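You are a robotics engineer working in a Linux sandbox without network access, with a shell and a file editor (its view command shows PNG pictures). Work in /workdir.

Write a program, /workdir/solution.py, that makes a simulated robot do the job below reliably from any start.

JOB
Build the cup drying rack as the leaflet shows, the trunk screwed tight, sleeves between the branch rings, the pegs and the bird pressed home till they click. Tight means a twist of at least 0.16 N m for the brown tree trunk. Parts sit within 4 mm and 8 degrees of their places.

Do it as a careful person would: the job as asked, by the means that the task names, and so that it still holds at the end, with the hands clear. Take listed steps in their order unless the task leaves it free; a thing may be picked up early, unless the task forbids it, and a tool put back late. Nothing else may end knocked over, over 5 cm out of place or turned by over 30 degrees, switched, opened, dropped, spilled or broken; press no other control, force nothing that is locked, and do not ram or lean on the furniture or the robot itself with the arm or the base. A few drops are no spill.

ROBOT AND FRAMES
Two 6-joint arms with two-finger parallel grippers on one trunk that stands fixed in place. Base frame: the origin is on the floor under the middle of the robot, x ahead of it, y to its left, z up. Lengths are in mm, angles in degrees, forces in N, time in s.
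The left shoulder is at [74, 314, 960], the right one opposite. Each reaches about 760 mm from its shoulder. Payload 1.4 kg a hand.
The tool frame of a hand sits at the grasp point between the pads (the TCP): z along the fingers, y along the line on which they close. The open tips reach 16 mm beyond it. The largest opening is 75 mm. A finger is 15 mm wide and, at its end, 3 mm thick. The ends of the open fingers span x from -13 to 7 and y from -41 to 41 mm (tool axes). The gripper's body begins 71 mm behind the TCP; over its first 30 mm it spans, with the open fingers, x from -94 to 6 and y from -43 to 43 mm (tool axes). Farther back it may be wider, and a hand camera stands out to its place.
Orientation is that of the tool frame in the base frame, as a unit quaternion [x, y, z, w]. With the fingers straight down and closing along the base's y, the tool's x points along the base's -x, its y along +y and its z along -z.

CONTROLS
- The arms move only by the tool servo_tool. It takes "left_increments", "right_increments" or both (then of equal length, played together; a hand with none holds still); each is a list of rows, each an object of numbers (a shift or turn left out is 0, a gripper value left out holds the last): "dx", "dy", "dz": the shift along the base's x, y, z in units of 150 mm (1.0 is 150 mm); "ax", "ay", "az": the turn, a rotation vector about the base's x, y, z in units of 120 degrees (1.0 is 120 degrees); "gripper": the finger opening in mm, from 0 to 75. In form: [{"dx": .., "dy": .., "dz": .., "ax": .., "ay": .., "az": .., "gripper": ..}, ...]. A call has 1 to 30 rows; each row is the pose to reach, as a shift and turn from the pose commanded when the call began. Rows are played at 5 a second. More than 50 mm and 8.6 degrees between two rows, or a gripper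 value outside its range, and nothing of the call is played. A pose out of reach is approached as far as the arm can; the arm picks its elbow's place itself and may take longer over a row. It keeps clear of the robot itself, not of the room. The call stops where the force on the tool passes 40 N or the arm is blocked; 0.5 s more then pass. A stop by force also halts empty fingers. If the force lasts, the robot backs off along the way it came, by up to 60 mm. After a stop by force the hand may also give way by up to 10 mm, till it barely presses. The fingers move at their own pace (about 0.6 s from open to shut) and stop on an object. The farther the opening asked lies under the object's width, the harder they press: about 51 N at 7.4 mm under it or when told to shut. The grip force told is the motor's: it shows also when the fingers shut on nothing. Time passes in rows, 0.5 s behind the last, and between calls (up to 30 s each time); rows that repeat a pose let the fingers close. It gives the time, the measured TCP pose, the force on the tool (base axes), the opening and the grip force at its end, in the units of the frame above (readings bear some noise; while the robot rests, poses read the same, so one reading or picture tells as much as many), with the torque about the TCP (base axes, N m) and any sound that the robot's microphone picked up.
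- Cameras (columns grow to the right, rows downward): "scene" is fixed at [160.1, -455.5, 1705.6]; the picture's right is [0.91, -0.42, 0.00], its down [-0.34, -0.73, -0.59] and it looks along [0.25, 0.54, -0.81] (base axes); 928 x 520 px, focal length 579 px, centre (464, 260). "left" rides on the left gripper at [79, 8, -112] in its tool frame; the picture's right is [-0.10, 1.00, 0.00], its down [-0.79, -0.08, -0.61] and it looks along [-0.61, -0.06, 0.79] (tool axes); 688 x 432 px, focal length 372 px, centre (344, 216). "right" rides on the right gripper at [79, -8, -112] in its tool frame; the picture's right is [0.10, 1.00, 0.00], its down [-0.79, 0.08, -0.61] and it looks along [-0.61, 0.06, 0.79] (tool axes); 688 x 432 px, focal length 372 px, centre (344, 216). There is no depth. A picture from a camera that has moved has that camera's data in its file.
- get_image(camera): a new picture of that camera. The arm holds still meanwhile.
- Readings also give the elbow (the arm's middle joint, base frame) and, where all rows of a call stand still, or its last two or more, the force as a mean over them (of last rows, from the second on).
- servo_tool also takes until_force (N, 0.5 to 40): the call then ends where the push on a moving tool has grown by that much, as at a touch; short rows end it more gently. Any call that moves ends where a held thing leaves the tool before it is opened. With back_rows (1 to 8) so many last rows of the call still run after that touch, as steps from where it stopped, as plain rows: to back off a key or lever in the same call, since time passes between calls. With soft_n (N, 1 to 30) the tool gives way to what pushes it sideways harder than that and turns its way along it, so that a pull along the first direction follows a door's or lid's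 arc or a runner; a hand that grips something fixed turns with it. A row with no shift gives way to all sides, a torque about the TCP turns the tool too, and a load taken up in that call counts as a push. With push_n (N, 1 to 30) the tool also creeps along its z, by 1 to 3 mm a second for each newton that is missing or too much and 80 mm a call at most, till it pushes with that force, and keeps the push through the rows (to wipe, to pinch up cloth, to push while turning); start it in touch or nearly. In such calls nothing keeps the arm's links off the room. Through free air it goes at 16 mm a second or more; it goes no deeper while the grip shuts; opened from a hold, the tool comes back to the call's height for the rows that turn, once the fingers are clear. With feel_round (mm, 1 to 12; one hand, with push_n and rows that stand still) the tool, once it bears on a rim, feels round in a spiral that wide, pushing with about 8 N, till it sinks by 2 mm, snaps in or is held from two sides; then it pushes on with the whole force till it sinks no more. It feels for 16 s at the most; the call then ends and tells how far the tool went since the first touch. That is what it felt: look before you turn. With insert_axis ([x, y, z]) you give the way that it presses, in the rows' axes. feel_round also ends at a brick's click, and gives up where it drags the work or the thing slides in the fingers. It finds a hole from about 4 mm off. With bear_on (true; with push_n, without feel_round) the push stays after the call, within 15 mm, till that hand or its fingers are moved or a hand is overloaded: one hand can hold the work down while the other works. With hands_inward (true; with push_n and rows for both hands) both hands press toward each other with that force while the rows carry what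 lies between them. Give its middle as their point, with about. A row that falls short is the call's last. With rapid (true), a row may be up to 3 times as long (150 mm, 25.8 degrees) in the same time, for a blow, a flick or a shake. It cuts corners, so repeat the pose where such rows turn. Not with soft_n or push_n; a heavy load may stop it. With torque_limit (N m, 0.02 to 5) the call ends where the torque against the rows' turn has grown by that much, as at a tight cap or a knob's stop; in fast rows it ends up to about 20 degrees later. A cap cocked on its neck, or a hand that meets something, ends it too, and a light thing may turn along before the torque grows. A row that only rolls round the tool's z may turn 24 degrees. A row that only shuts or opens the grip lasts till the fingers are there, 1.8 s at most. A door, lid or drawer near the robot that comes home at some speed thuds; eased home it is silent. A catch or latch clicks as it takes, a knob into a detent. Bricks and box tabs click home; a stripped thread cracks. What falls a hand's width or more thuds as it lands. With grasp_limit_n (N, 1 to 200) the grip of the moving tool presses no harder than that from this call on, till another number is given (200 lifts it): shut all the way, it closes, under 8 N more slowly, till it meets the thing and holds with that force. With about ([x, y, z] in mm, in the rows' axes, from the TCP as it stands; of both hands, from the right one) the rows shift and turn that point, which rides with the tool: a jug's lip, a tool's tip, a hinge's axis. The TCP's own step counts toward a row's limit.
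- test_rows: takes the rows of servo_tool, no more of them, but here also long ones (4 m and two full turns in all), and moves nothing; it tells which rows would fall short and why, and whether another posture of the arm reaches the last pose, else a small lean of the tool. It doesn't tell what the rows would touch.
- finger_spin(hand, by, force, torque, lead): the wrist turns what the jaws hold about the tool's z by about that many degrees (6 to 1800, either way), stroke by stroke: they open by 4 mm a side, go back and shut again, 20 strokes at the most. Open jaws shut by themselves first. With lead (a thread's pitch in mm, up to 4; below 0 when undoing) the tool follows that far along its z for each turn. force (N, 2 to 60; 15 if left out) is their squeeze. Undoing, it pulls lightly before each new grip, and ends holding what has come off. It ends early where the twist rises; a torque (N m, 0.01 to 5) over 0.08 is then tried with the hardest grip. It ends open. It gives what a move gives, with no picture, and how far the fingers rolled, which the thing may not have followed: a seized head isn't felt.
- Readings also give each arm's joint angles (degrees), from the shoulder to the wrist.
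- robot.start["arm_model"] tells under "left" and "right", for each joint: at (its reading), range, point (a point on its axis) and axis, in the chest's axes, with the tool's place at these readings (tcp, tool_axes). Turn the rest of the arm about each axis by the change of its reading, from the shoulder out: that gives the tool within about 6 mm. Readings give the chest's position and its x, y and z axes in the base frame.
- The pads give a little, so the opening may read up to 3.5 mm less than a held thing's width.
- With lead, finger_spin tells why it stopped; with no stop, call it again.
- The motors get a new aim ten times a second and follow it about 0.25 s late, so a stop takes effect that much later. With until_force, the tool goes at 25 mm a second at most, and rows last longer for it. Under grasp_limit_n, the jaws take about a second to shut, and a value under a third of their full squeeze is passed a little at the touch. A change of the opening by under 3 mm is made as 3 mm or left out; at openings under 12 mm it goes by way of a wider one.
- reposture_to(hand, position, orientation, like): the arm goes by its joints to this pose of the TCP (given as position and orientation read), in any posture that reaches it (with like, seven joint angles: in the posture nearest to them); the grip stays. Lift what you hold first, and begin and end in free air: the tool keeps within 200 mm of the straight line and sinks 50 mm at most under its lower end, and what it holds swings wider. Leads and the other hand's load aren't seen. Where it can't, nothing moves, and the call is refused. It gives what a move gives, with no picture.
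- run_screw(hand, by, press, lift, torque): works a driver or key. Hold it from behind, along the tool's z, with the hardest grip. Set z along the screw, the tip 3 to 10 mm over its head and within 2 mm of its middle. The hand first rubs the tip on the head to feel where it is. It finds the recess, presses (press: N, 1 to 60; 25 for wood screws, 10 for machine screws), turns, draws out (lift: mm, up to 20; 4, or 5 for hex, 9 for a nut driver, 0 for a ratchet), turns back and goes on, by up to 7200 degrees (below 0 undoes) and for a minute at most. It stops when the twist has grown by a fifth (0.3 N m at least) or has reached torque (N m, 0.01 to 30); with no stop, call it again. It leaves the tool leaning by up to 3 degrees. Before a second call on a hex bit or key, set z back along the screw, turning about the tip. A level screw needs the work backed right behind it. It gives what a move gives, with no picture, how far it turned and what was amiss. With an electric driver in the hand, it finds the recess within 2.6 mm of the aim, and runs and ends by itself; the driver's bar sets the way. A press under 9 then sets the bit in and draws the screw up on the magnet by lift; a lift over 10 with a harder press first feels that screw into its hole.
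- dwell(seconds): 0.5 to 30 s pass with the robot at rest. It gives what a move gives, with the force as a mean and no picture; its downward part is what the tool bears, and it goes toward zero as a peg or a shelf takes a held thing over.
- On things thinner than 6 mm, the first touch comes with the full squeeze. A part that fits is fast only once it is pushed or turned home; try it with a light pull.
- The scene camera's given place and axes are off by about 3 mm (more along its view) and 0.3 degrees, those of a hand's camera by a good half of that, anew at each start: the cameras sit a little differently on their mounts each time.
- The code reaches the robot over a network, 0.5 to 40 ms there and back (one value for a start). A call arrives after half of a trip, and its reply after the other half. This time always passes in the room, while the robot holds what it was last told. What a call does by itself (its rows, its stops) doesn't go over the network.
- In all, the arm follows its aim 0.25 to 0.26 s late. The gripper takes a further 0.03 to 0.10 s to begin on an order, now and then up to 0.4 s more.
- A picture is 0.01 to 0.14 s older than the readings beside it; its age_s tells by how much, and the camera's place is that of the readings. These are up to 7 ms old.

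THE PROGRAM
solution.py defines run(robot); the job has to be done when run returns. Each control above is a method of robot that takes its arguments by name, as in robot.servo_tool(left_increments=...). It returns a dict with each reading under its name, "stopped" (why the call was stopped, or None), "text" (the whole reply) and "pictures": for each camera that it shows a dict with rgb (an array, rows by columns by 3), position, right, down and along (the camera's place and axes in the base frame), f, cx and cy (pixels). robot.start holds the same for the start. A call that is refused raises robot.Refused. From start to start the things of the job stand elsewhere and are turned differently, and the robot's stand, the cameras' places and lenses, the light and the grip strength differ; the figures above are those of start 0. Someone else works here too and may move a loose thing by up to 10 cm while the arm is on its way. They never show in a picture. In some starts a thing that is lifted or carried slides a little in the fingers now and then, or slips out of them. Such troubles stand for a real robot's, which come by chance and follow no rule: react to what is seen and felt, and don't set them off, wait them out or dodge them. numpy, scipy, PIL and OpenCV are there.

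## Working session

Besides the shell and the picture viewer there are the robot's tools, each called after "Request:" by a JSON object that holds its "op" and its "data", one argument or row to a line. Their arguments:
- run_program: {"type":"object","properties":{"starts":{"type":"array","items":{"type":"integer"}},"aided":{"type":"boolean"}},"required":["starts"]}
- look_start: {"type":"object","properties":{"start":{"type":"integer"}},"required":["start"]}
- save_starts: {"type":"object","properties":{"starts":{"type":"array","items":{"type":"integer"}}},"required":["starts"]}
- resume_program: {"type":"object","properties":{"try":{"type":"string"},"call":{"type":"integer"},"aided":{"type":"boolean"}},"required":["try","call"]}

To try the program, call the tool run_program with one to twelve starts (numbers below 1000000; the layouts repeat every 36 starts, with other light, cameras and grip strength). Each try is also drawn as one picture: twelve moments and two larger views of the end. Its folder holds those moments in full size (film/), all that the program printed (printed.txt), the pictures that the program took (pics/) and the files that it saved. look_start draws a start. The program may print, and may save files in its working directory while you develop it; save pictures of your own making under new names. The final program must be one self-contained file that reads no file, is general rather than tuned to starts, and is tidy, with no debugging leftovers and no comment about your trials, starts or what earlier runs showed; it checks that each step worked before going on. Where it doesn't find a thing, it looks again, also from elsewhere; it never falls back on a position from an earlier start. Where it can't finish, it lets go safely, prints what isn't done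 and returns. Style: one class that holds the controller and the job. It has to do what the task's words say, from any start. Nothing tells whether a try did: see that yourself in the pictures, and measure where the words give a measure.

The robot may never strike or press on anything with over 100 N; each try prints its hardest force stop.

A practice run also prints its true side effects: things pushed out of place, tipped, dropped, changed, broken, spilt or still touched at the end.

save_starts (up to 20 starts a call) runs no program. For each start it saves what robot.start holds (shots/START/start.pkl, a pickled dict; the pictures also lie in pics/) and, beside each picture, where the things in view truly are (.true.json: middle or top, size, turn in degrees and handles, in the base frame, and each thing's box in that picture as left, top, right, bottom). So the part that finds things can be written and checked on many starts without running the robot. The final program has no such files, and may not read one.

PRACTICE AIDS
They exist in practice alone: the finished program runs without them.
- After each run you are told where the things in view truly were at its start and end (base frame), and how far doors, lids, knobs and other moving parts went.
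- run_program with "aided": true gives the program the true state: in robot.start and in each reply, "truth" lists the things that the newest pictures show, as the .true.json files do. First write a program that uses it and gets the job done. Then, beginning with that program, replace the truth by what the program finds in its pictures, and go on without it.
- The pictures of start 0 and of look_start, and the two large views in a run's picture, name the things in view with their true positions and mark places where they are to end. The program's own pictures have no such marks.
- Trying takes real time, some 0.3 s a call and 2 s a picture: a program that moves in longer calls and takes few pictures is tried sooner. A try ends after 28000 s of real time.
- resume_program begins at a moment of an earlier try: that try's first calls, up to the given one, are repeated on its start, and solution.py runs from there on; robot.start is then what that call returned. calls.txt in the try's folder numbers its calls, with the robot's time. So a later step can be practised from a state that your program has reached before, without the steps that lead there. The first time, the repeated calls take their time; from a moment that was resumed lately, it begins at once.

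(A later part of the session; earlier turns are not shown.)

```bash
cd /workdir/dev; sed -n 420,866p core.py | cut -c1-260 | head -230
```

```text
        if steps < 2:
            raise RuntimeError("the base's well is out of reach")
        self.travel(hand, shift(z=45) @ self.base @ hold, grip=12)
        if not self.see_rack(self.look(hand), play=3) or norm(self.base[:2, 3] - way[0][:2, 3]) > 12:
            return
        self.glide(hand, shift(z=15) @ self.base @ hold)
        self.glide(hand, self.base @ hold, 5)
        self.fingers(hand, 50)
        if self.arms[hand].width < 40:
            path = []
            for before, pose in zip(way, way[1:steps]):
                move = to_vector(inv(before) @ pose)
                move = np.append(pose[:3, 3] - before[:3, 3], 85 * np.radians(move[5]))
                move /= norm(move)
                joints = inverse(hand, pose @ hold)
                path.append(joints + yield_under(hand, joints, inv(hold)[:3, 3], 3.5 * move[:3] - 2 * Z, 0.33 * move[3]))
            self.follow(hand, path, 14, free=False)
            self.ease(hand)
            self.set_base(self.tool(hand) @ inv(hold))
            self.note("hauled, off by", to_vector(inv(way[steps - 1]) @ self.tool(hand) @ inv(hold)).round(1)) #dbg
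        self.fingers(hand, 12)
        self.rise(hand, 45)

    # ------------------------------------------------------------ taking a part

    def rate(self, sort, frame, grasps, opening, points, lifts):
        """The margins of grasps of a part that stands in a frame, and how much they are worth."""
        margins = np.minimum(self.margin(sort.hand, frame @ grasps, opening, points, lifts, max(lifts)),
                             self.margin(sort.hand, frame @ grasps, sort.thick + 2, points))
        strain = np.abs(inverse(sort.hand, frame @ grasps)[..., 4:]).sum(-1)
        return margins, np.minimum(margins, 4) + 0.15 * np.minimum(margins, 10) - 0.006 * strain

    def rate_seat(self, step, grasps):
        """Rates grasps of a part over its place, for the way in and for letting go."""
        sort, place, entry, seat = step
        low = max(seat, entry - 30)
        return self.rate(sort, self.base @ shift(*place, low), grasps, sort.thick + 9, self.obstacles(), (0, 15, entry + 25 - low))

    def plan_grasp(self, part, step, rest=None):
        """The hand's pose on a part, in the part's frame, that suits both where it stands and where it goes.

        It goes to the step's place, or else to a resting pose. Gives the grasp, its worth and its margin.
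        """
        sort = part.kind
        least, best, most = sort.tilts
        higher, tilt, yaw = np.meshgrid(np.unique([0.0, sort.higher * (rest is not None)]), np.arange(least, most + 1, 5.0),
                                        np.arange(0, 360, 5.0), indexing="ij")
        pinch = np.clip(IN_SIGHT / np.sin(np.radians(tilt + 0.1)), *sort.pinch)
        grasps = shift(z=pinch + higher) @ hand_down(yaw, tilt) @ shift(z=-sort.depth)
        own = sort.shape.points[norm(sort.shape.points[:, :2], axis=1) > sort.thick / 2 + 4.5]
        room = hand_distance(sort.hand, sort.thick, apply(inv(grasps), own)).min(-1, initial=9)
        fits = np.isin(yaw, sort.sides) if sort.sides else room > 0.5
        here, there = np.full((2, 2) + yaw.shape, -50.0)
        here[:, fits] = self.rate(sort, part.pose, grasps[fits], sort.thick + sort.gap, self.obstacles(part), (0, 20, 45))
        there[:, fits] = (self.rate_seat(step, grasps[fits]) if rest is None else
                          self.rate(sort, rest, grasps[fits], sort.thick + sort.gap, self.obstacles(part), (0, 30)))
        turns = there.reshape(there.shape[:-1] + (-1, sort.period // 5))
        there = np.broadcast_to(turns.max(-2, keepdims=True), turns.shape).reshape(there.shape)
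        blind = out_of_sight(grasps) * (rest is None)
        worth = here[1] + there[1] - 0.05 * np.abs(tilt - best) - 1.5 * blind - 0.25 * higher
        if not sort.sides:
            worth += 0.4 * np.minimum(room, 4)
        best = np.unravel_index(worth.argmax(), worth.shape)
        return grasps[best], worth[best], -1.0 if blind[best] and sort is TRUNK else min(here[0][best], there[0][best])

    def better_place(self, part, step):
        """A pose in the open from which a part can be taken as its place needs."""
        sort, foot = part.kind, ARM_FOOT[part.kind.hand]
        if sort is TRUNK:
            return self.base @ shift(*CLEARING)
        x, y = (grid.ravel() for grid in np.meshgrid(np.arange(-110, 111, 10.0), np.arange(-80, 81, 10.0)))
        spots = apply(self.trays[sort.hand], np.column_stack([x, y, np.full(len(x), TRAY_FLOOR)]))
        free = cKDTree(self.obstacles(part)[:, :2]).query(spots[:, :2])[0]
        spot = spots[np.argmax(np.minimum(free, 60) - 0.1 * np.abs(norm((spots - foot)[:, :2], axis=1) - 400))]
        swing = bearing(spot - foot) - bearing(apply(self.base, (*step[1], 0)) - foot)
        return shift(*spot) @ turn(2, yaw_of(self.base) + swing)

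    def fetch(self, step):
        """Takes a part for a step. One that can't be held as its place needs is first stood somewhere better."""
        sort = step[0]
        if not any(part.kind is sort for part in self.loose):
            self.search(sort, self.trays[sort.hand][:3, 3])
        plans = [(*self.plan_grasp(part, step), part) for part in self.loose if part.kind is sort]
        if not plans:
            raise RuntimeError(f"no {sort.name} was found")
        grasp, worth, margin, part = max(plans, key=lambda plan: plan[1])
        self.note("plan", sort.name, part.pose[:3, 3].round(), "worth %.1f margin %.1f" % (worth, margin)) #dbg
        if margin < 2 and sort.hand == "right":
            rest = self.better_place(part, step)
            self.take(part, self.plan_grasp(part, step, rest)[0])
            part = self.set_down(rest)
            grasp = self.plan_grasp(part, step)[0]
        self.take(part, grasp)

    def take(self, part, grasp):
        """Picks up a part and measures how it lies in the fingers."""
        sort = part.kind
        hand, arm = sort.hand, self.arms[sort.hand]
        self.note("take", sort.name, part.pose[:3, 3].round(), "tilt %.0f z %.0f" % (180 - lean_of(grasp), grasp[2, 3]), inverse(hand, part.pose @ grasp).round()) #dbg
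        self.travel(hand, shift(z=40) @ part.pose @ grasp, grip=sort.thick + sort.gap)
        view = self.look(hand)
        found = fit(view, sort.standing, part.pose, spread((4, 4, 1.2), (0.6, 0.6, min(4, sort.period / 30))), draws=3000)
        self.note("  seen %.2f/%d" % (found.share, found.count), to_vector(inv(part.pose) @ found.pose).round(1)); self.show(view, [(sort.standing, found.pose)]) #dbg
        if found.share < 0.65 or found.count < 30:
            self.loose = [other for other in self.loose if other is not part]
            self.search(sort, part.pose[:3, 3])
            raise RuntimeError(f"the {sort.name} was not where it had been")
        part.pose = found.pose
        self.glide(hand, shift(z=12) @ part.pose @ grasp)
        self.glide(hand, part.pose @ grasp, 5)
        tool = self.tool(hand)
        self.fingers(hand, 0)
        self.note("  grip %.1f" % arm.width, "off", to_vector(inv(part.pose @ grasp) @ tool).round(1), "moved", to_vector(inv(tool) @ self.tool(hand))[:3].round(1)) #dbg
        if not sort.thick - 4 < arm.width < sort.thick + 2.5:
            self.fingers(hand, sort.thick + sort.gap)
            self.rise(hand, 45)
            raise RuntimeError(f"the fingers missed the {sort.name}")
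        self.loose = [other for other in self.loose if other is not part]
        self.held = SimpleNamespace(kind=sort, hand=hand, grasp=inv(tool) @ part.pose, origin=part.pose, share=0.0)
        self.held.grasp[1, 3] -= apply(self.held.grasp, grasp[2, 3] * Z)[1]
        self.held.doubt = summed(found.doubt, spread((0.5, 1.5, 0.5), (1.2, 0.5, 1.5), inv(self.held.grasp)))
        self.held.prior, self.held.bias = self.held.grasp, np.zeros(3)
        self.rise(hand, 18, pace=5)
        self.rise(hand, 22)
        self.see_held(self.look(hand))
        self.note("  lifted", self.text2); self.show(self.view, self.items2) #dbg

    def set_down(self, rest):
        """Stands the held part on a level place and lets go of it."""
        held, sort, hand = self.held, self.held.kind, self.held.hand
        grasps = turn(2, np.arange(0, 360, sort.period)) @ inv(held.grasp)
        pose = rest @ grasps[self.rate(sort, rest, grasps, sort.thick + sort.gap, self.obstacles(), (0, 30))[1].argmax()]
        self.travel(hand, shift(z=25) @ pose)
        self.glide(hand, shift(z=8) @ pose)
        self.glide(hand, shift(z=-4) @ pose, 3, free=False)
        self.ease(hand)
        part = SimpleNamespace(kind=sort, pose=upright(self.tool(hand) @ held.grasp), worth=0.5)
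        self.note("  set down", part.pose[:3, 3].round(1), rest[:3, 3].round(1)) #dbg
        part.pose[2, 3] = rest[2, 3]
        self.fingers(hand, sort.thick + sort.gap)
        self.held = None
        self.loose.append(part)
        if sort is not TRUNK:
            self.rise(hand, 35)
        return part

    def see_held(self, view):
        """Measures anew how the part lies in the fingers; it may have slid between the pads. Gives what it hides."""
        held, shape = self.held, self.held.kind.shape
        if self.arms[held.hand].width < held.kind.thick - 4.5:
            raise RuntimeError(f"the {held.kind.name} slipped out")
        pads, pose = inv(held.prior), view.tool @ held.prior
        hidden = self.cover(view, [part for part in self.seated if norm((self.base @ part.seat - view.pose)[:2, 3])
                                   < norm((pose - view.pose)[:2, 3]) - 12])
        sunk = shape.points[apply(inv(self.base) @ pose, shape.points)[:, 2] < -1]
        if len(sunk):
            hidden |= paint(view, [sunk], pose, 2)
        found = first = fit(view, shape, pose, held.doubt, hidden)
        play = summed(spread((1.2, 0.5, 1.2), (0.5, 1.5, 1), pads), spread(0, (0, 0, 1.5)))
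        self.text2 = "held %.2f/%d" % (found.share, found.count) #dbg
        for spin in (0, -8, 8, -16, 16, -24, 24) if held.kind.period % 180 or held.kind is BIRD else (0,):
            if found.share > 0.72 or spin and held.kind.period == 5:
                break
            doubt = summed(spread((4, 0.7, 4), (0.7, 5, 1), pads), spread(0, (0, 0, 3)))
            slid = fit(view, shape, fit(view, shape, pose @ turn(2, spin), doubt, hidden, draws=4000).pose, play, hidden)
            self.text2 += " w%.2f" % slid.share #dbg
            if slid.share > max(first.share + 0.22, found.share, 0.5) and slid.count > first.count:
                found = slid
        if found is not first:
            held.prior, held.doubt = inv(view.tool) @ found.pose, play
            self.text2 += " SLID" #dbg
        self.text2 += " by %s sw %.1f" % (to_vector(inv(view.tool @ held.grasp) @ found.pose).round(1), found.swell); self.items2 = [(shape, found.pose)]; self.view = view #dbg
        if found.share > 0.4:
            held.grasp = shift(*held.bias) @ inv(view.tool) @ found.pose
        return paint(view, shape.solids, view.tool @ held.grasp, 3)

    def set_depth(self, above):
        """Moves the held part's estimate along the camera's ray, as it seemed that far above what it rests on."""
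        held = self.held
        ray = held.grasp[:3, 3] - self.arms[held.hand].mount[:3, 3]
        fall = -(inv(self.base) @ self.tool(held.hand))[2, :3] @ ray
        change = ray * np.clip(above, -4, 4) / fall
        held.grasp, held.bias = shift(*change) @ held.grasp, held.bias + change

    # ------------------------------------------------------------ putting it in

    def watch(self, entry, play=1.0):
        """Sees the held part and the rack in one picture; gives the part's pose on the base, or None."""
        view = self.look(self.held.hand)
        load, stack = self.see_held(view), entry == TRUNK_TOP
        sure = self.see_rack(view, load, play, stack) or self.see_rack(view, load, 6, stack)
        pose = inv(self.base) @ view.tool @ self.held.grasp
        self.note("    at", pose[:3, 3].round(1), "lean %.1f" % lean_of(pose), self.text2, self.text); self.show(view, self.items + self.items2) #dbg
        return pose if sure else None

    def landing(self, goal):
        """Where the held part would come down if only the shoulder moved.

        Gives the miss in x, y and yaw, the steps of the wrist that mend it, and the shoulder's step.
        """
        hand, grasp = self.held.hand, self.held.grasp
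        pose, slopes = self.tool(hand) @ grasp, jacobian(hand, self.joints(hand), grasp[:3, 3])
        way = np.append(goal[:3, 3] - pose[:3, 3], to_vector(goal @ inv(pose))[5])
        steps = np.linalg.solve(slopes[[0, 1, 2, 5]][:, [1, 3, 4, 5]], way)
        miss = np.append(way[:2] - slopes[:2, 1] * way[2] / slopes[2, 1], way[3])
        return miss, np.append(np.zeros(3), steps[1:]), steps[0]

    def nudge(self, hand, steps, use):
        """Turns some wrist joints a little. A joint sticks and has play, so it backs off and comes in from one side."""
        arm = self.arms[hand]
        target = arm.read + steps
        arm.rest = np.where(use, target + 0.3 * arm.fine, arm.rest)
        back, final = np.where(use, target - arm.lag - 1.0, arm.rest), np.where(use, target + arm.fine, arm.rest)
        self.send(hand, [*stepped(hand, arm.aim, back, 40, 7), back, final, final])
        arm.fine += 0.3 * np.clip(target - arm.read, -1, 1) * use
        self.trace.append((np.where(use, arm.read - target, np.nan)[3:]).round(1).tolist()) #dbg

    def line_up(self, goal, tolerance):
        """Nudges the wrist till the part would come down on the goal; gives how far it moved the part."""
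        hand, moved = self.held.hand, None
        twist = {5: 6.0, 180: 0.7}.get(self.held.kind.period, 2.0)
        self.trace = [] #dbg
        for count in range(9):
            miss, steps, _ = self.landing(goal)
            moved = norm(miss[:2]) if moved is None else moved
            if norm(miss[:2]) < tolerance + 0.04 * count and abs(miss[2]) < twist or count == 8:
                self.note("      lined up in", count, miss.round(1), "from %.1f" % moved, self.trace) #dbg
                break
            slopes = jacobian(hand, self.joints(hand), self.held.grasp[:3, 3])
            effect = np.abs(steps) * np.hypot(norm(slopes[:2], axis=0) / tolerance, slopes[5] / twist)
```

```bash
cd /workdir/dev; sed -n 650,866p core.py | cut -c1-300
```

```text
            self.nudge(hand, steps, effect >= min(0.6, effect.max()))
        return moved

    def approach(self, step):
        """Brings the held part near its place; gives the pose on the base at which it is to enter."""
        sort, place, entry, seat = step
        hand = sort.hand
        spins = turn(2, np.arange(0, 360, sort.period))
        margins, worth = self.rate_seat(step, spins @ inv(self.held.grasp))
        goal = shift(*place, entry) @ spins[worth.argmax()]
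        tool = self.base @ goal @ inv(self.held.grasp)
        self.note("  enter margin %.1f" % margins[worth.argmax()], inverse(hand, tool).round()) #dbg
        self.set_base(self.base)
        # From a little behind, the camera sees more of the base.
        firsts = shift(*apply(turn(2, yaw_of(tool)), np.outer((40, 20, 0), X)).T) @ shift(z=28) @ tool
        load = apply(firsts @ self.held.grasp, sort.shape.points[::4])
        gaps = cKDTree(self.obstacles()).query(load)[0].min(1)
        gaps = np.minimum(gaps - 5, self.margin(hand, firsts, sort.thick, self.obstacles()))
        self.travel(hand, firsts[np.argmax(np.append(gaps[:-1], 9) > 8) if entry < TRUNK_TOP else -1])
        if self.watch(entry, 3) is None:
            raise RuntimeError("the base was not where it had been")
        return goal

    def land(self, goal, aside):
        """Lines the held part up over a pose on the base, or aside of it, and lowers it with the shoulder alone."""
        hand, arm, slant, entry = self.held.hand, self.arms[self.held.hand], self.held.kind.slant, goal[2, 3]
        back = turn(2, yaw_of(inv(self.held.grasp)))
        goal = goal @ back @ shift(aside[0] - slant / 2, aside[1]) @ turn(1, slant) @ inv(back)
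        for height, pace in ((15, 10), (8, 4)):
            self.glide(hand, self.base @ shift(z=height) @ goal @ inv(self.held.grasp), pace)
        arm.rest = arm.read + 0.25 * np.clip(arm.aim - arm.read, -arm.lag, arm.lag)
        self.trace = [] #dbg
        self.nudge(hand, self.landing(self.base @ goal)[1], np.arange(6) > 2)
        for _ in range(3):
            if self.watch(entry, 1.5) is None:
                raise RuntimeError("the base was lost from sight")
            if self.line_up(self.base @ goal, 0.55) < 3:
                break
        drop = self.landing(self.base @ goal)[2] + arm.read[1] - arm.rest[1]
        dips = [0, 1.0, *np.linspace(1.2, 2.5 + drop, 6), 2.5 + drop]
        self.send(hand, arm.rest + np.outer(dips, SHOULDER_ONLY))
        self.note("      dropped", (inv(self.base) @ self.tool(hand) @ self.held.grasp)[:3, 3].round(1)) #dbg

    def enter(self, step, goal):
        """Lands the held part on its place till it has gone in."""
        sort, place, entry, seat = step
        hand = sort.hand
        for attempt, aside in enumerate([(0, 0)] * 4 + [(1.3, 0), (-1.3, 0), (0, 1.3), (0, -1.3), (2.6, 0), (-2.6, 0)]):
            self.land(goal, aside)
            foot, unloaded = self.held.grasp[:3, 3], self.base
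            self.press(hand, 3, foot, drag=3 if sort.slant else 0)
            if sort.slant: self.note("      dragged", (inv(self.base) @ self.tool(hand) @ self.held.grasp)[:3, 3].round(1)) #dbg
            for force in (11, 16) if sort.snaps else (4, 6):
                self.press(hand, force, foot)
                pose = self.watch(entry, 3)
                if self.clicked or pose is None or not entry - 5.5 < pose[2, 3] < entry - 2:
                    break
            if self.clicked or pose is not None and pose[2, 3] < entry - 5.5 and norm(pose[:2, 3] - place) < 5:
                self.note("  IN", sort.name, "attempt", attempt, "bias", (turn(2, yaw_of(self.base) - yaw_of(self.tool(hand)))[:3, :3] @ (pose[:3, 3] - (*place, entry))).round(1)) #dbg
                return
            self.note("  MISS", sort.name, attempt) #dbg
            if pose is not None:
                self.set_depth(pose[2, 3] - entry)
            self.base, self.base_doubt = unloaded, None
            self.ease(hand)
        raise RuntimeError(f"the {sort.name} would not go in")

    def push_home(self, step, goal):
        """Takes the part, which has gone in, the rest of the way."""
        sort, place, entry, seat = step
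        hand, grasp = sort.hand, self.held.grasp
        if sort.snaps:
            for force in (18, 24, 30):
                if not self.clicked:
                    self.press(hand, force, grasp[:3, 3])
                    self.note("    pressed", force, (inv(self.base) @ self.tool(hand) @ grasp)[:3, 3].round(1)) #dbg
        elif entry == TRUNK_TOP:
            levels = np.arange(entry - 12, seat + 0.5, -2.0)
            poses = self.base @ shift(z=levels - entry) @ goal @ inv(grasp)
            clear = self.clearance(hand, poses, sort.thick + 9, self.obstacles()) > 2.5
            self.ease(hand)
            self.glide(hand, poses[max(0, np.argmin(np.append(clear, False)) - 1)], 6, free=False)
            self.note("    lowered to", (inv(self.base) @ self.tool(hand) @ grasp)[:3, 3].round(1), "want", levels[max(0, np.argmin(np.append(clear, False)) - 1)], self.reply[hand + "_ft_force"]) #dbg
        else:
            self.press(hand, 5, grasp[:3, 3])
        self.ease(hand)

    def let_go(self, step):
        sort, place, entry, seat = step
        hand = sort.hand
        pose = inv(self.base) @ self.tool(hand) @ self.held.grasp
        self.fingers(hand, sort.thick + (sort.gap if sort is TRUNK else 9))
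        self.held = None
        self.seated.append(SimpleNamespace(kind=sort, seat=shift(*place, seat) @ turn(2, yaw_of(pose))))

    def check_seat(self, step):
        """Looks whether the part that was put in last sits as it should."""
        sort, place, entry, seat = step
        part = self.seated[-1]
        view = self.look(sort.hand)
        self.seated.pop()
        self.see_rack(view, paint(view, sort.standing.solids, self.base @ part.seat, 8), 2, stack=entry == TRUNK_TOP)
        self.seated.append(part)
        found = fit(view, sort.standing, self.base @ part.seat, spread((0.5, 0.5, 3), (1, 1, min(4, sort.period / 20))), draws=3000)
        pose = inv(self.base) @ found.pose
        self.note("  CHECK", sort.name, "%.2f/%d" % (found.share, found.count), (pose[:3, 3] - (*place, seat)).round(1), "lean %.1f yaw %.1f" % (lean_of(pose), wrap(yaw_of(pose), sort.period)), "click", self.clicked, self.text); self.show(view, self.items + [(sort.standing, found.pose)]) #dbg
        part.seat = shift(*place, seat) @ turn(2, yaw_of(pose))

    def screw_trunk(self):
        """Turns the trunk down in strokes till the twist has risen and the pads slip."""
        hand, arm, trunk = TRUNK.hand, self.arms[TRUNK.hand], self.seated[0]
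        tilt, yaw = np.meshgrid((25.0, 30.0, 35.0, 40.0), np.arange(170, -100, -6.0), indexing="ij")
        holds = shift(z=125) @ hand_down(yaw, tilt)
        margins = self.margin(hand, shift(*apply(self.base, (*STUD, 3))) @ holds, 45, self.obstacles(trunk))
        worst = np.lib.stride_tricks.sliding_window_view(margins, 21, axis=1).min(-1)
        row, first = np.unravel_index(np.argmax(np.minimum(worst, 14) - tilt[:, :1] / 5), worst.shape)
        holds = holds[row, first:first + 21][margins[row, first:first + 21] > 2]
        self.note("screw", tilt[row, 0], yaw[row, first], len(holds), worst[row, first]) #dbg

        def stroke(order, sink=0.0, **options):
            place = shift(*(self.base @ trunk.seat)[:3, 3] - sink * Z)
            self.follow(hand, inverse(hand, place @ holds[order]), 25, **options)
            return self.reply[hand + "_moment"][2]

        trunk.seat = shift(*STUD, 6)
        ahead, back, tight = np.arange(len(holds)), np.arange(len(holds))[::-1], 0
        now = np.argmin(np.abs(wrap(yaw_of(holds) - yaw_of(self.tool(hand)))))
        stroke(ahead[now:])
        stroke(back)
        idle = stroke(ahead)
        for _ in range(40):
            stroke(back, grip=45, wait=3)
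            view = self.look(hand)
            self.see_rack(view, play=4)
            found = fit(view, TRUNK.shape, self.base @ trunk.seat, spread((2, 2, 1), (0.3, 0.3, 0)))
            pose = inv(self.base) @ found.pose
            if found.share < 0.5:
                raise RuntimeError("the trunk is not on its stud")
            trunk.seat = shift(*STUD, np.clip(pose[2, 3], 0, 7))
            if norm(pose[:2, 3] - STUD) > 2.5:
                self.base = self.base @ shift(*(pose[:2, 3] - STUD))
            self.show(view, self.items + [(TRUNK.shape, found.pose)]) if _ % 6 == 0 else 0 #dbg
            if tight >= 2:
                trunk.seat = shift(*STUD, 0)
                return
            twist = stroke(ahead, 1.2, grip=0, wait=4, free=False) - idle
            self.note("  stroke %.2f" % found.share, pose[:3, 3].round(1), "twist %.2f w %.1f" % (twist, arm.width), self.text) #dbg
            tight = tight + 1 if twist > 0.18 and pose[2, 3] < 3 else 0
        raise RuntimeError("the trunk did not come tight")

    def install(self, step):
        sort = step[0]
        if self.held is None:
            self.fetch(step)
        self.clicked = False
        goal = self.approach(step)
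        self.enter(step, goal)
        self.push_home(step, goal)
        self.let_go(step)
        if sort is TRUNK:
            self.persist(self.screw_trunk)
            self.glide(sort.hand, self.tool(sort.hand) @ shift(z=-45))
            self.rise(sort.hand, 30)
            self.find_base(sort.hand)
        else:
            self.rise(sort.hand, 32 if step[2] < TRUNK_TOP else 45)
            self.check_seat(step)

    # ------------------------------------------------------------ the job

    def persist(self, action, *arguments):
        """Does something; after a trouble it gets clear, takes its bearings anew and tries again."""
        for count in range(5):
            try:
                if count:
                    self.recover()
                return action(*arguments)
            except (RuntimeError, self.robot.Refused) as trouble:
                self.note("TROUBLE", trouble); self.checkpoint("trouble") #dbg
                if count == 4 or count == 2 and "found" in str(trouble):
                    raise

    def recover(self):
        hand = self.active
        self.ease(hand)
        if self.held and self.arms[hand].width < self.held.kind.thick - 4.5:
            self.held = None
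        self.rise(hand, 40)
        if self.trays:
            self.find_base(hand)

    def prepare(self):
        self.persist(self.calibrate)
        for hand in ("right", "left"):
            self.persist(self.survey, hand)
        self.far = max(tray[0, 3] for tray in self.trays.values()) + 165
        self.note("FOUND", len(self.loose), [(p.kind.name[:3], *p.pose[:2, 3].round().astype(int).tolist(), round(float(p.worth), 2)) for p in self.loose]); self.checkpoint("surveyed") #dbg
        self.persist(self.bring_base)

    def build(self):
        if not self.trays:
            self.prepare()
        while len(self.seated) < min(len(LEAFLET), self.stop):
            self.checkpoint("step %d" % len(self.seated)) #dbg
            if len(self.seated) in self.skip: self.seated.append(SimpleNamespace(kind=YELLOW, seat=self.seated[1].seat)); continue #dbg
            count = len(self.seated) #dbg
            try:
                self.persist(self.install, LEAFLET[len(self.seated)])
            except (RuntimeError, self.robot.Refused) as trouble:
                print("GAVE UP", len(self.seated), trouble); self.note("GAVE UP", len(self.seated)) #dbg
                if self.held:
                    self.set_down(shift(z=4) @ upright(self.held.origin))
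                if count == 0: break #dbg
                if count == len(self.seated): self.seated.append(SimpleNamespace(kind=LEAFLET[count][0], seat=shift(0, 0, -400))) #dbg
        self.checkpoint("end") #dbg
        for hand in HANDS:
            self.park(hand)
```

```bash
cd /workdir/dev; cat geo.py kit.py
```

```text
"""Builds the cup drying rack with two soft arms, guided by the cameras on the hands."""
from types import SimpleNamespace

import cv2
import numpy as np
from scipy.optimize import least_squares
from scipy.spatial import ConvexHull, cKDTree
from scipy.spatial.transform import Rotation

# ---------------------------------------------------------------- rigid motions (mm, degrees)

X, Y, Z = np.eye(3)


def shift(x=0.0, y=0.0, z=0.0):
    """Translation; the arguments may be arrays."""
    x, y, z = np.broadcast_arrays(x, y, z)
    pose = np.tile(np.eye(4), x.shape + (1, 1))
    pose[..., :3, 3] = np.stack([x, y, z], -1)
    return pose


def turn(axis, angle):
    """Rotation about the x (0), y (1) or z (2) axis; the angle may be an array."""
    angle = np.radians(angle)
    i, j = (axis + 1) % 3, (axis + 2) % 3
    pose = np.tile(np.eye(4), np.shape(angle) + (1, 1))
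    pose[..., i, i] = pose[..., j, j] = np.cos(angle)
    pose[..., j, i] = np.sin(angle)
    pose[..., i, j] = -np.sin(angle)
    return pose


def to_pose(vector):
    """Pose from a shift and a rotation vector."""
    vector = np.asarray(vector, float)
    pose = shift(*np.moveaxis(vector[..., :3], -1, 0))
    pose[..., :3, :3] = Rotation.from_rotvec(vector[..., 3:], degrees=True).as_matrix()
    return pose


def to_vector(pose):
    spin = Rotation.from_matrix(pose[..., :3, :3]).as_rotvec(degrees=True)
    return np.concatenate([pose[..., :3, 3], spin], -1)


def apply(pose, points):
    points = np.asarray(points, float)
    if points.ndim == 1:
        return pose[..., :3, :3] @ points + pose[..., :3, 3]
    return points @ np.swapaxes(pose[..., :3, :3], -1, -2) + pose[..., None, :3, 3]


inv = np.linalg.inv
norm = np.linalg.norm


def wrap(angle, period=360.0):
    return (angle + period / 2) % period - period / 2


def yaw_of(pose):
    return bearing(pose[..., 0])


def bearing(way):
    return np.degrees(np.arctan2(way[..., 1], way[..., 0]))


def lean_of(pose):
    return np.degrees(np.arccos(np.clip(pose[..., 2, 2], -1, 1)))


def upright(pose):
    """The pose with its lean taken out."""
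    return shift(*pose[:3, 3]) @ turn(2, yaw_of(pose))


def hand_down(yaw, tilt=0.0):
    """Fingers down, the camera behind them as seen along the yaw, the tips tilted ahead."""
    return turn(2, yaw) @ turn(1, 180.0 - np.asarray(tilt, float))


def between(first, last, fractions):
    """Poses on the straight way from one pose to another."""
    fractions = np.asarray(fractions, float)[:, None]
    step = to_vector(inv(first) @ last)
    return first @ to_pose(fractions * step)


# ---------------------------------------------------------------- the arms

HANDS = ("left", "right")
ARM_FOOT = {"left": np.array([60.0, 300.0, 960.0]), "right": np.array([60.0, -300.0, 960.0])}
SHOULDER, UPPER_ARM, FOREARM, FOREARM_BEND, WRIST = 20.0, 264.0, 252.24, 13.76, 74.0
TCP_OFFSET = np.array([44.0, 0.0, 166.3])
JOINT_LOW = np.array([-148.0, -88.0, 20.0, -88.0, -88.0, -118.0])
JOINT_HIGH = np.array([148.0, 118.0, 175.0, 88.0, 88.0, 118.0])


def forward(hand, joints):
    """Tool pose for joint angles: swing, shoulder, elbow, wrist pitch, wrist yaw, roll."""
    swing, shoulder, elbow, pitch, yaw, roll = np.moveaxis(np.asarray(joints, float), -1, 0)
    return (shift(*ARM_FOOT[hand]) @ turn(2, swing) @ shift(SHOULDER)
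            @ turn(1, shoulder) @ shift(z=UPPER_ARM)
            @ turn(1, elbow - FOREARM_BEND) @ shift(z=FOREARM)
            @ turn(1, pitch + FOREARM_BEND) @ shift(z=WRIST)
            @ turn(0, yaw) @ turn(2, roll) @ shift(*TCP_OFFSET))


def inverse(hand, pose):
    """Joint angles for a tool pose; beyond the reach the elbow angle falls under its limit."""
    wrist = apply(pose, -TCP_OFFSET) - ARM_FOOT[hand]
    swing = np.degrees(np.arctan2(wrist[..., 1], wrist[..., 0]))
    rot = (turn(2, -swing) @ pose)[..., :3, :3]
    yaw = -np.arcsin(np.clip(rot[..., 1, 2], -1, 1))
    total = np.arctan2(rot[..., 0, 2], rot[..., 2, 2]) % (2 * np.pi)
    roll = np.arctan2(rot[..., 1, 0], rot[..., 1, 1])
    out = np.hypot(wrist[..., 0], wrist[..., 1]) - SHOULDER - WRIST * np.sin(total)
    up = wrist[..., 2] - WRIST * np.cos(total)
    cosine = (out ** 2 + up ** 2 - UPPER_ARM ** 2 - FOREARM ** 2) / (2 * UPPER_ARM * FOREARM)
    bend = np.arccos(np.clip(cosine, -1, 1)) - np.maximum(cosine - 1, 0)
    shoulder = np.arctan2(out, up) - np.arctan2(FOREARM * np.sin(bend), UPPER_ARM + FOREARM * np.cos(bend))
    shoulder, bend, total, yaw, roll = map(np.degrees, (shoulder, bend, total, yaw, roll))
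    elbow = bend + FOREARM_BEND
    return np.stack([swing, shoulder, elbow, total - shoulder - elbow, yaw, roll], -1)


def joint_room(joints):
    """Degrees left to the nearest joint limit."""
    return np.minimum(joints - JOINT_LOW, JOINT_HIGH - joints).min(-1)


def jacobian(hand, joints, point=(0.0, 0.0, 0.0)):
    """Shift (mm) and turn (degrees) of a point of the tool per degree of each joint."""
    poses = forward(hand, np.vstack([joints, joints + 0.01 * np.eye(6)]))
    places = apply(poses, point)
    spins = to_vector(poses[1:] @ inv(poses[0]))[:, 3:]
    return np.hstack([places[1:] - places[0], spins]).T / 0.01


def measured(hand, reply):
    """The joint angles that agree best with a reply's joint readings and its tool pose."""
    side = -1 if hand == "left" else 1
    joints = (np.delete(reply[hand + "_joint angles"], 2) - (0, 0, 0, 0, 90, 0)) * (side, 1, 1, 1, side, side)
    pose, guess = shift(*reply[hand + "_position"]), forward(hand, joints)
    pose[:3, :3] = Rotation.from_quat(reply[hand + "_orientation"]).as_matrix()
    weights = np.array([0.4, 0.4, 0.4, 0.6, 0.6, 0.6])
    slopes = jacobian(hand, joints) * weights[:, None]
    error = np.append(pose[:3, 3] - guess[:3, 3], to_vector(pose @ inv(guess))[3:]) * weights
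    return joints + np.linalg.solve(slopes.T @ slopes + np.eye(6), slopes.T @ error)


def stepped(hand, first, last, length, angle, least=1):
    """Joint angles on the way from first to last, in steps that shift and turn the tool by no more than that."""
    poses = forward(hand, np.linspace(first, last, 5))
    steps = to_vector(inv(poses[:-1]) @ poses[1:])
    count = 4 * max(norm(steps[:, :3], axis=1).max() / length, norm(steps[:, 3:], axis=1).max() / angle)
    return np.linspace(first, last, max(least, int(np.ceil(count))) + 1)[1:]


def raised(hand, joints, height, pull):
    """Joint angles with the tool higher and drawn in towards the arm's foot."""
    pose = forward(hand, joints)
    inward = ARM_FOOT[hand][:2] - pose[:2, 3]
    return inverse(hand, shift(*(pull * inward / norm(inward)), height) @ pose)


# ---------------------------------------------------------------- the kit and the leaflet

TABLE, TRAY_FLOOR, TRAY_RIM, BASE_TOP = 745.0, 749.0, 762.0, 765.0
TRAYS = {"left": ("purple", np.array([146.0, 108.5])), "right": ("black", np.array([146.0, 118.5]))}
TRUNK_TOP = 172.0


def kind(name, hand, shape, thick, pinch, depth, tilts, *, standing=None, floor=TRAY_FLOOR, period=5, gap=16.0,
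         snaps=False, sides=None, slant=0.0, higher=0.0):
    """A sort of part and how it is handled.

    thick is its width between the pads, which hold it pinch above its foot and depth beyond the TCP; gap is the
    further opening on the way to it. tilts are the least, best and greatest tilt of the hand, and sides the yaws of
    the hand that fit its faces. It looks the same after a turn by period, and like standing where it stands.
    """
    return SimpleNamespace(name=name, hand=hand, shape=shape, thick=thick, pinch=pinch, depth=depth, tilts=tilts,
                           standing=standing or shape, floor=floor, period=period, gap=gap, snaps=snaps, sides=sides,
                           slant=slant, higher=higher)


TRUNK = kind("trunk", "right", trunk_model(), 11.6, (112, 112), 0, (5, 10, 45), gap=32)
YELLOW = kind("yellow peg", "left", peg_model("yellow", 61), 11.9, (47, 47), 0, (10, 22, 45), snaps=True,
              standing=peg_model("yellow", 61, planted=True))
TEAL = kind("teal peg", "left", peg_model("teal", 106), 11.9, (58, 86), 0, (10, 20, 45), snaps=True,
            standing=peg_model("teal", 106, planted=True))
HOOP = kind("hoop", "left", hoop_model(), 12, (64, 64), 0, (0, 12, 25), standing=hoop_model(planted=True), period=180,
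            sides=(90, 270))
HOLDER = kind("holder", "right", tube_model("blue", 20, 52, 17), 40, (40, 40), 3, (0, 12, 40), slant=5.0)
GREEN, ORANGE, PINK = (kind(colour + " ring", "right", ring_model(colour, reach), 28, (10.5, 10.5), 10.5, (0, 15, 40), period=90)
                       for colour, reach in (("green", 48), ("orange", 39), ("pink", 31)))
SLEEVE = kind("sleeve", "right", tube_model("brown", 11, 20, 6.3), 22, (14, 14), 9, (0, 15, 40))
BIRD = kind("bird", "right", bird_model(), 22.4, (13, 13), 6, (0, 15, 40), period=360, snaps=True, higher=13.0)

# Each step: the part, its place on the base, the height at which it enters and the height at which it sits.
LEAFLET = ([(TRUNK, STUD, 16.0, 0.0)]
           + [(YELLOW, hole, 0.0, -11.5) for hole in YELLOW_HOLES]
           + [(TEAL, hole, 0.0, -11.5) for hole in TEAL_HOLES]
           + [(HOOP, place, 0.0, -12.0) for place in HOOP_PLACES]
           + [(HOLDER, WELL, 0.0, -12.0)]
           + [(part, STUD, TRUNK_TOP, seat) for part, seat in
              ((GREEN, 80.0), (SLEEVE, 92.0), (ORANGE, 112.0), (SLEEVE, 124.0), (PINK, 144.0), (BIRD, 156.0))])

FRICTION_LAG = np.array([0.35, 1.45, 0.7, 1.25, 1.1, 0.7])  # degrees by which each joint trails its aim
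STIFFNESS = np.array([80.0, 80.0, 80.0, 10.0, 10.0, 10.0])  # N m per radian
IN_SIGHT = 33.0  # how far the tilt may swing a part's foot towards the camera before it leaves the picture
SHOULDER_ONLY = np.eye(6)[1]
STAND_FRONT, STAND_TOP = 166.0, 868.0  # the plate that carries the arms


def tray_rim(hand):
    """Points along the rim of a hand's tray."""
    corners = (TRAYS[hand][1] - 3) * np.array([(1, 1), (-1, 1), (-1, -1), (1, -1)])
    flat = np.linspace(corners, np.roll(corners, 1, axis=0), 60).reshape(-1, 2)
    return np.vstack([np.column_stack([flat, np.full(len(flat), z)]) for z in (TRAY_RIM - 6, TRAY_RIM)])


def out_of_sight(grasp, allowance=0.0):
    """Whether a part's foot leaves the hand camera's picture, given the hand's pose in the part's frame."""
    return inv(grasp)[..., 0, 3] > IN_SIGHT + 1 + allowance


def yield_under(hand, joints, point, force, twist=0.0):
    """How far the joints' aims must lead for the tool to exert a force at a point and a twist about the vertical."""
    slopes = jacobian(hand, joints, point)
    return np.degrees((np.degrees(slopes[:3].T @ force) / 1000 + slopes[5] * twist) / STIFFNESS)
```

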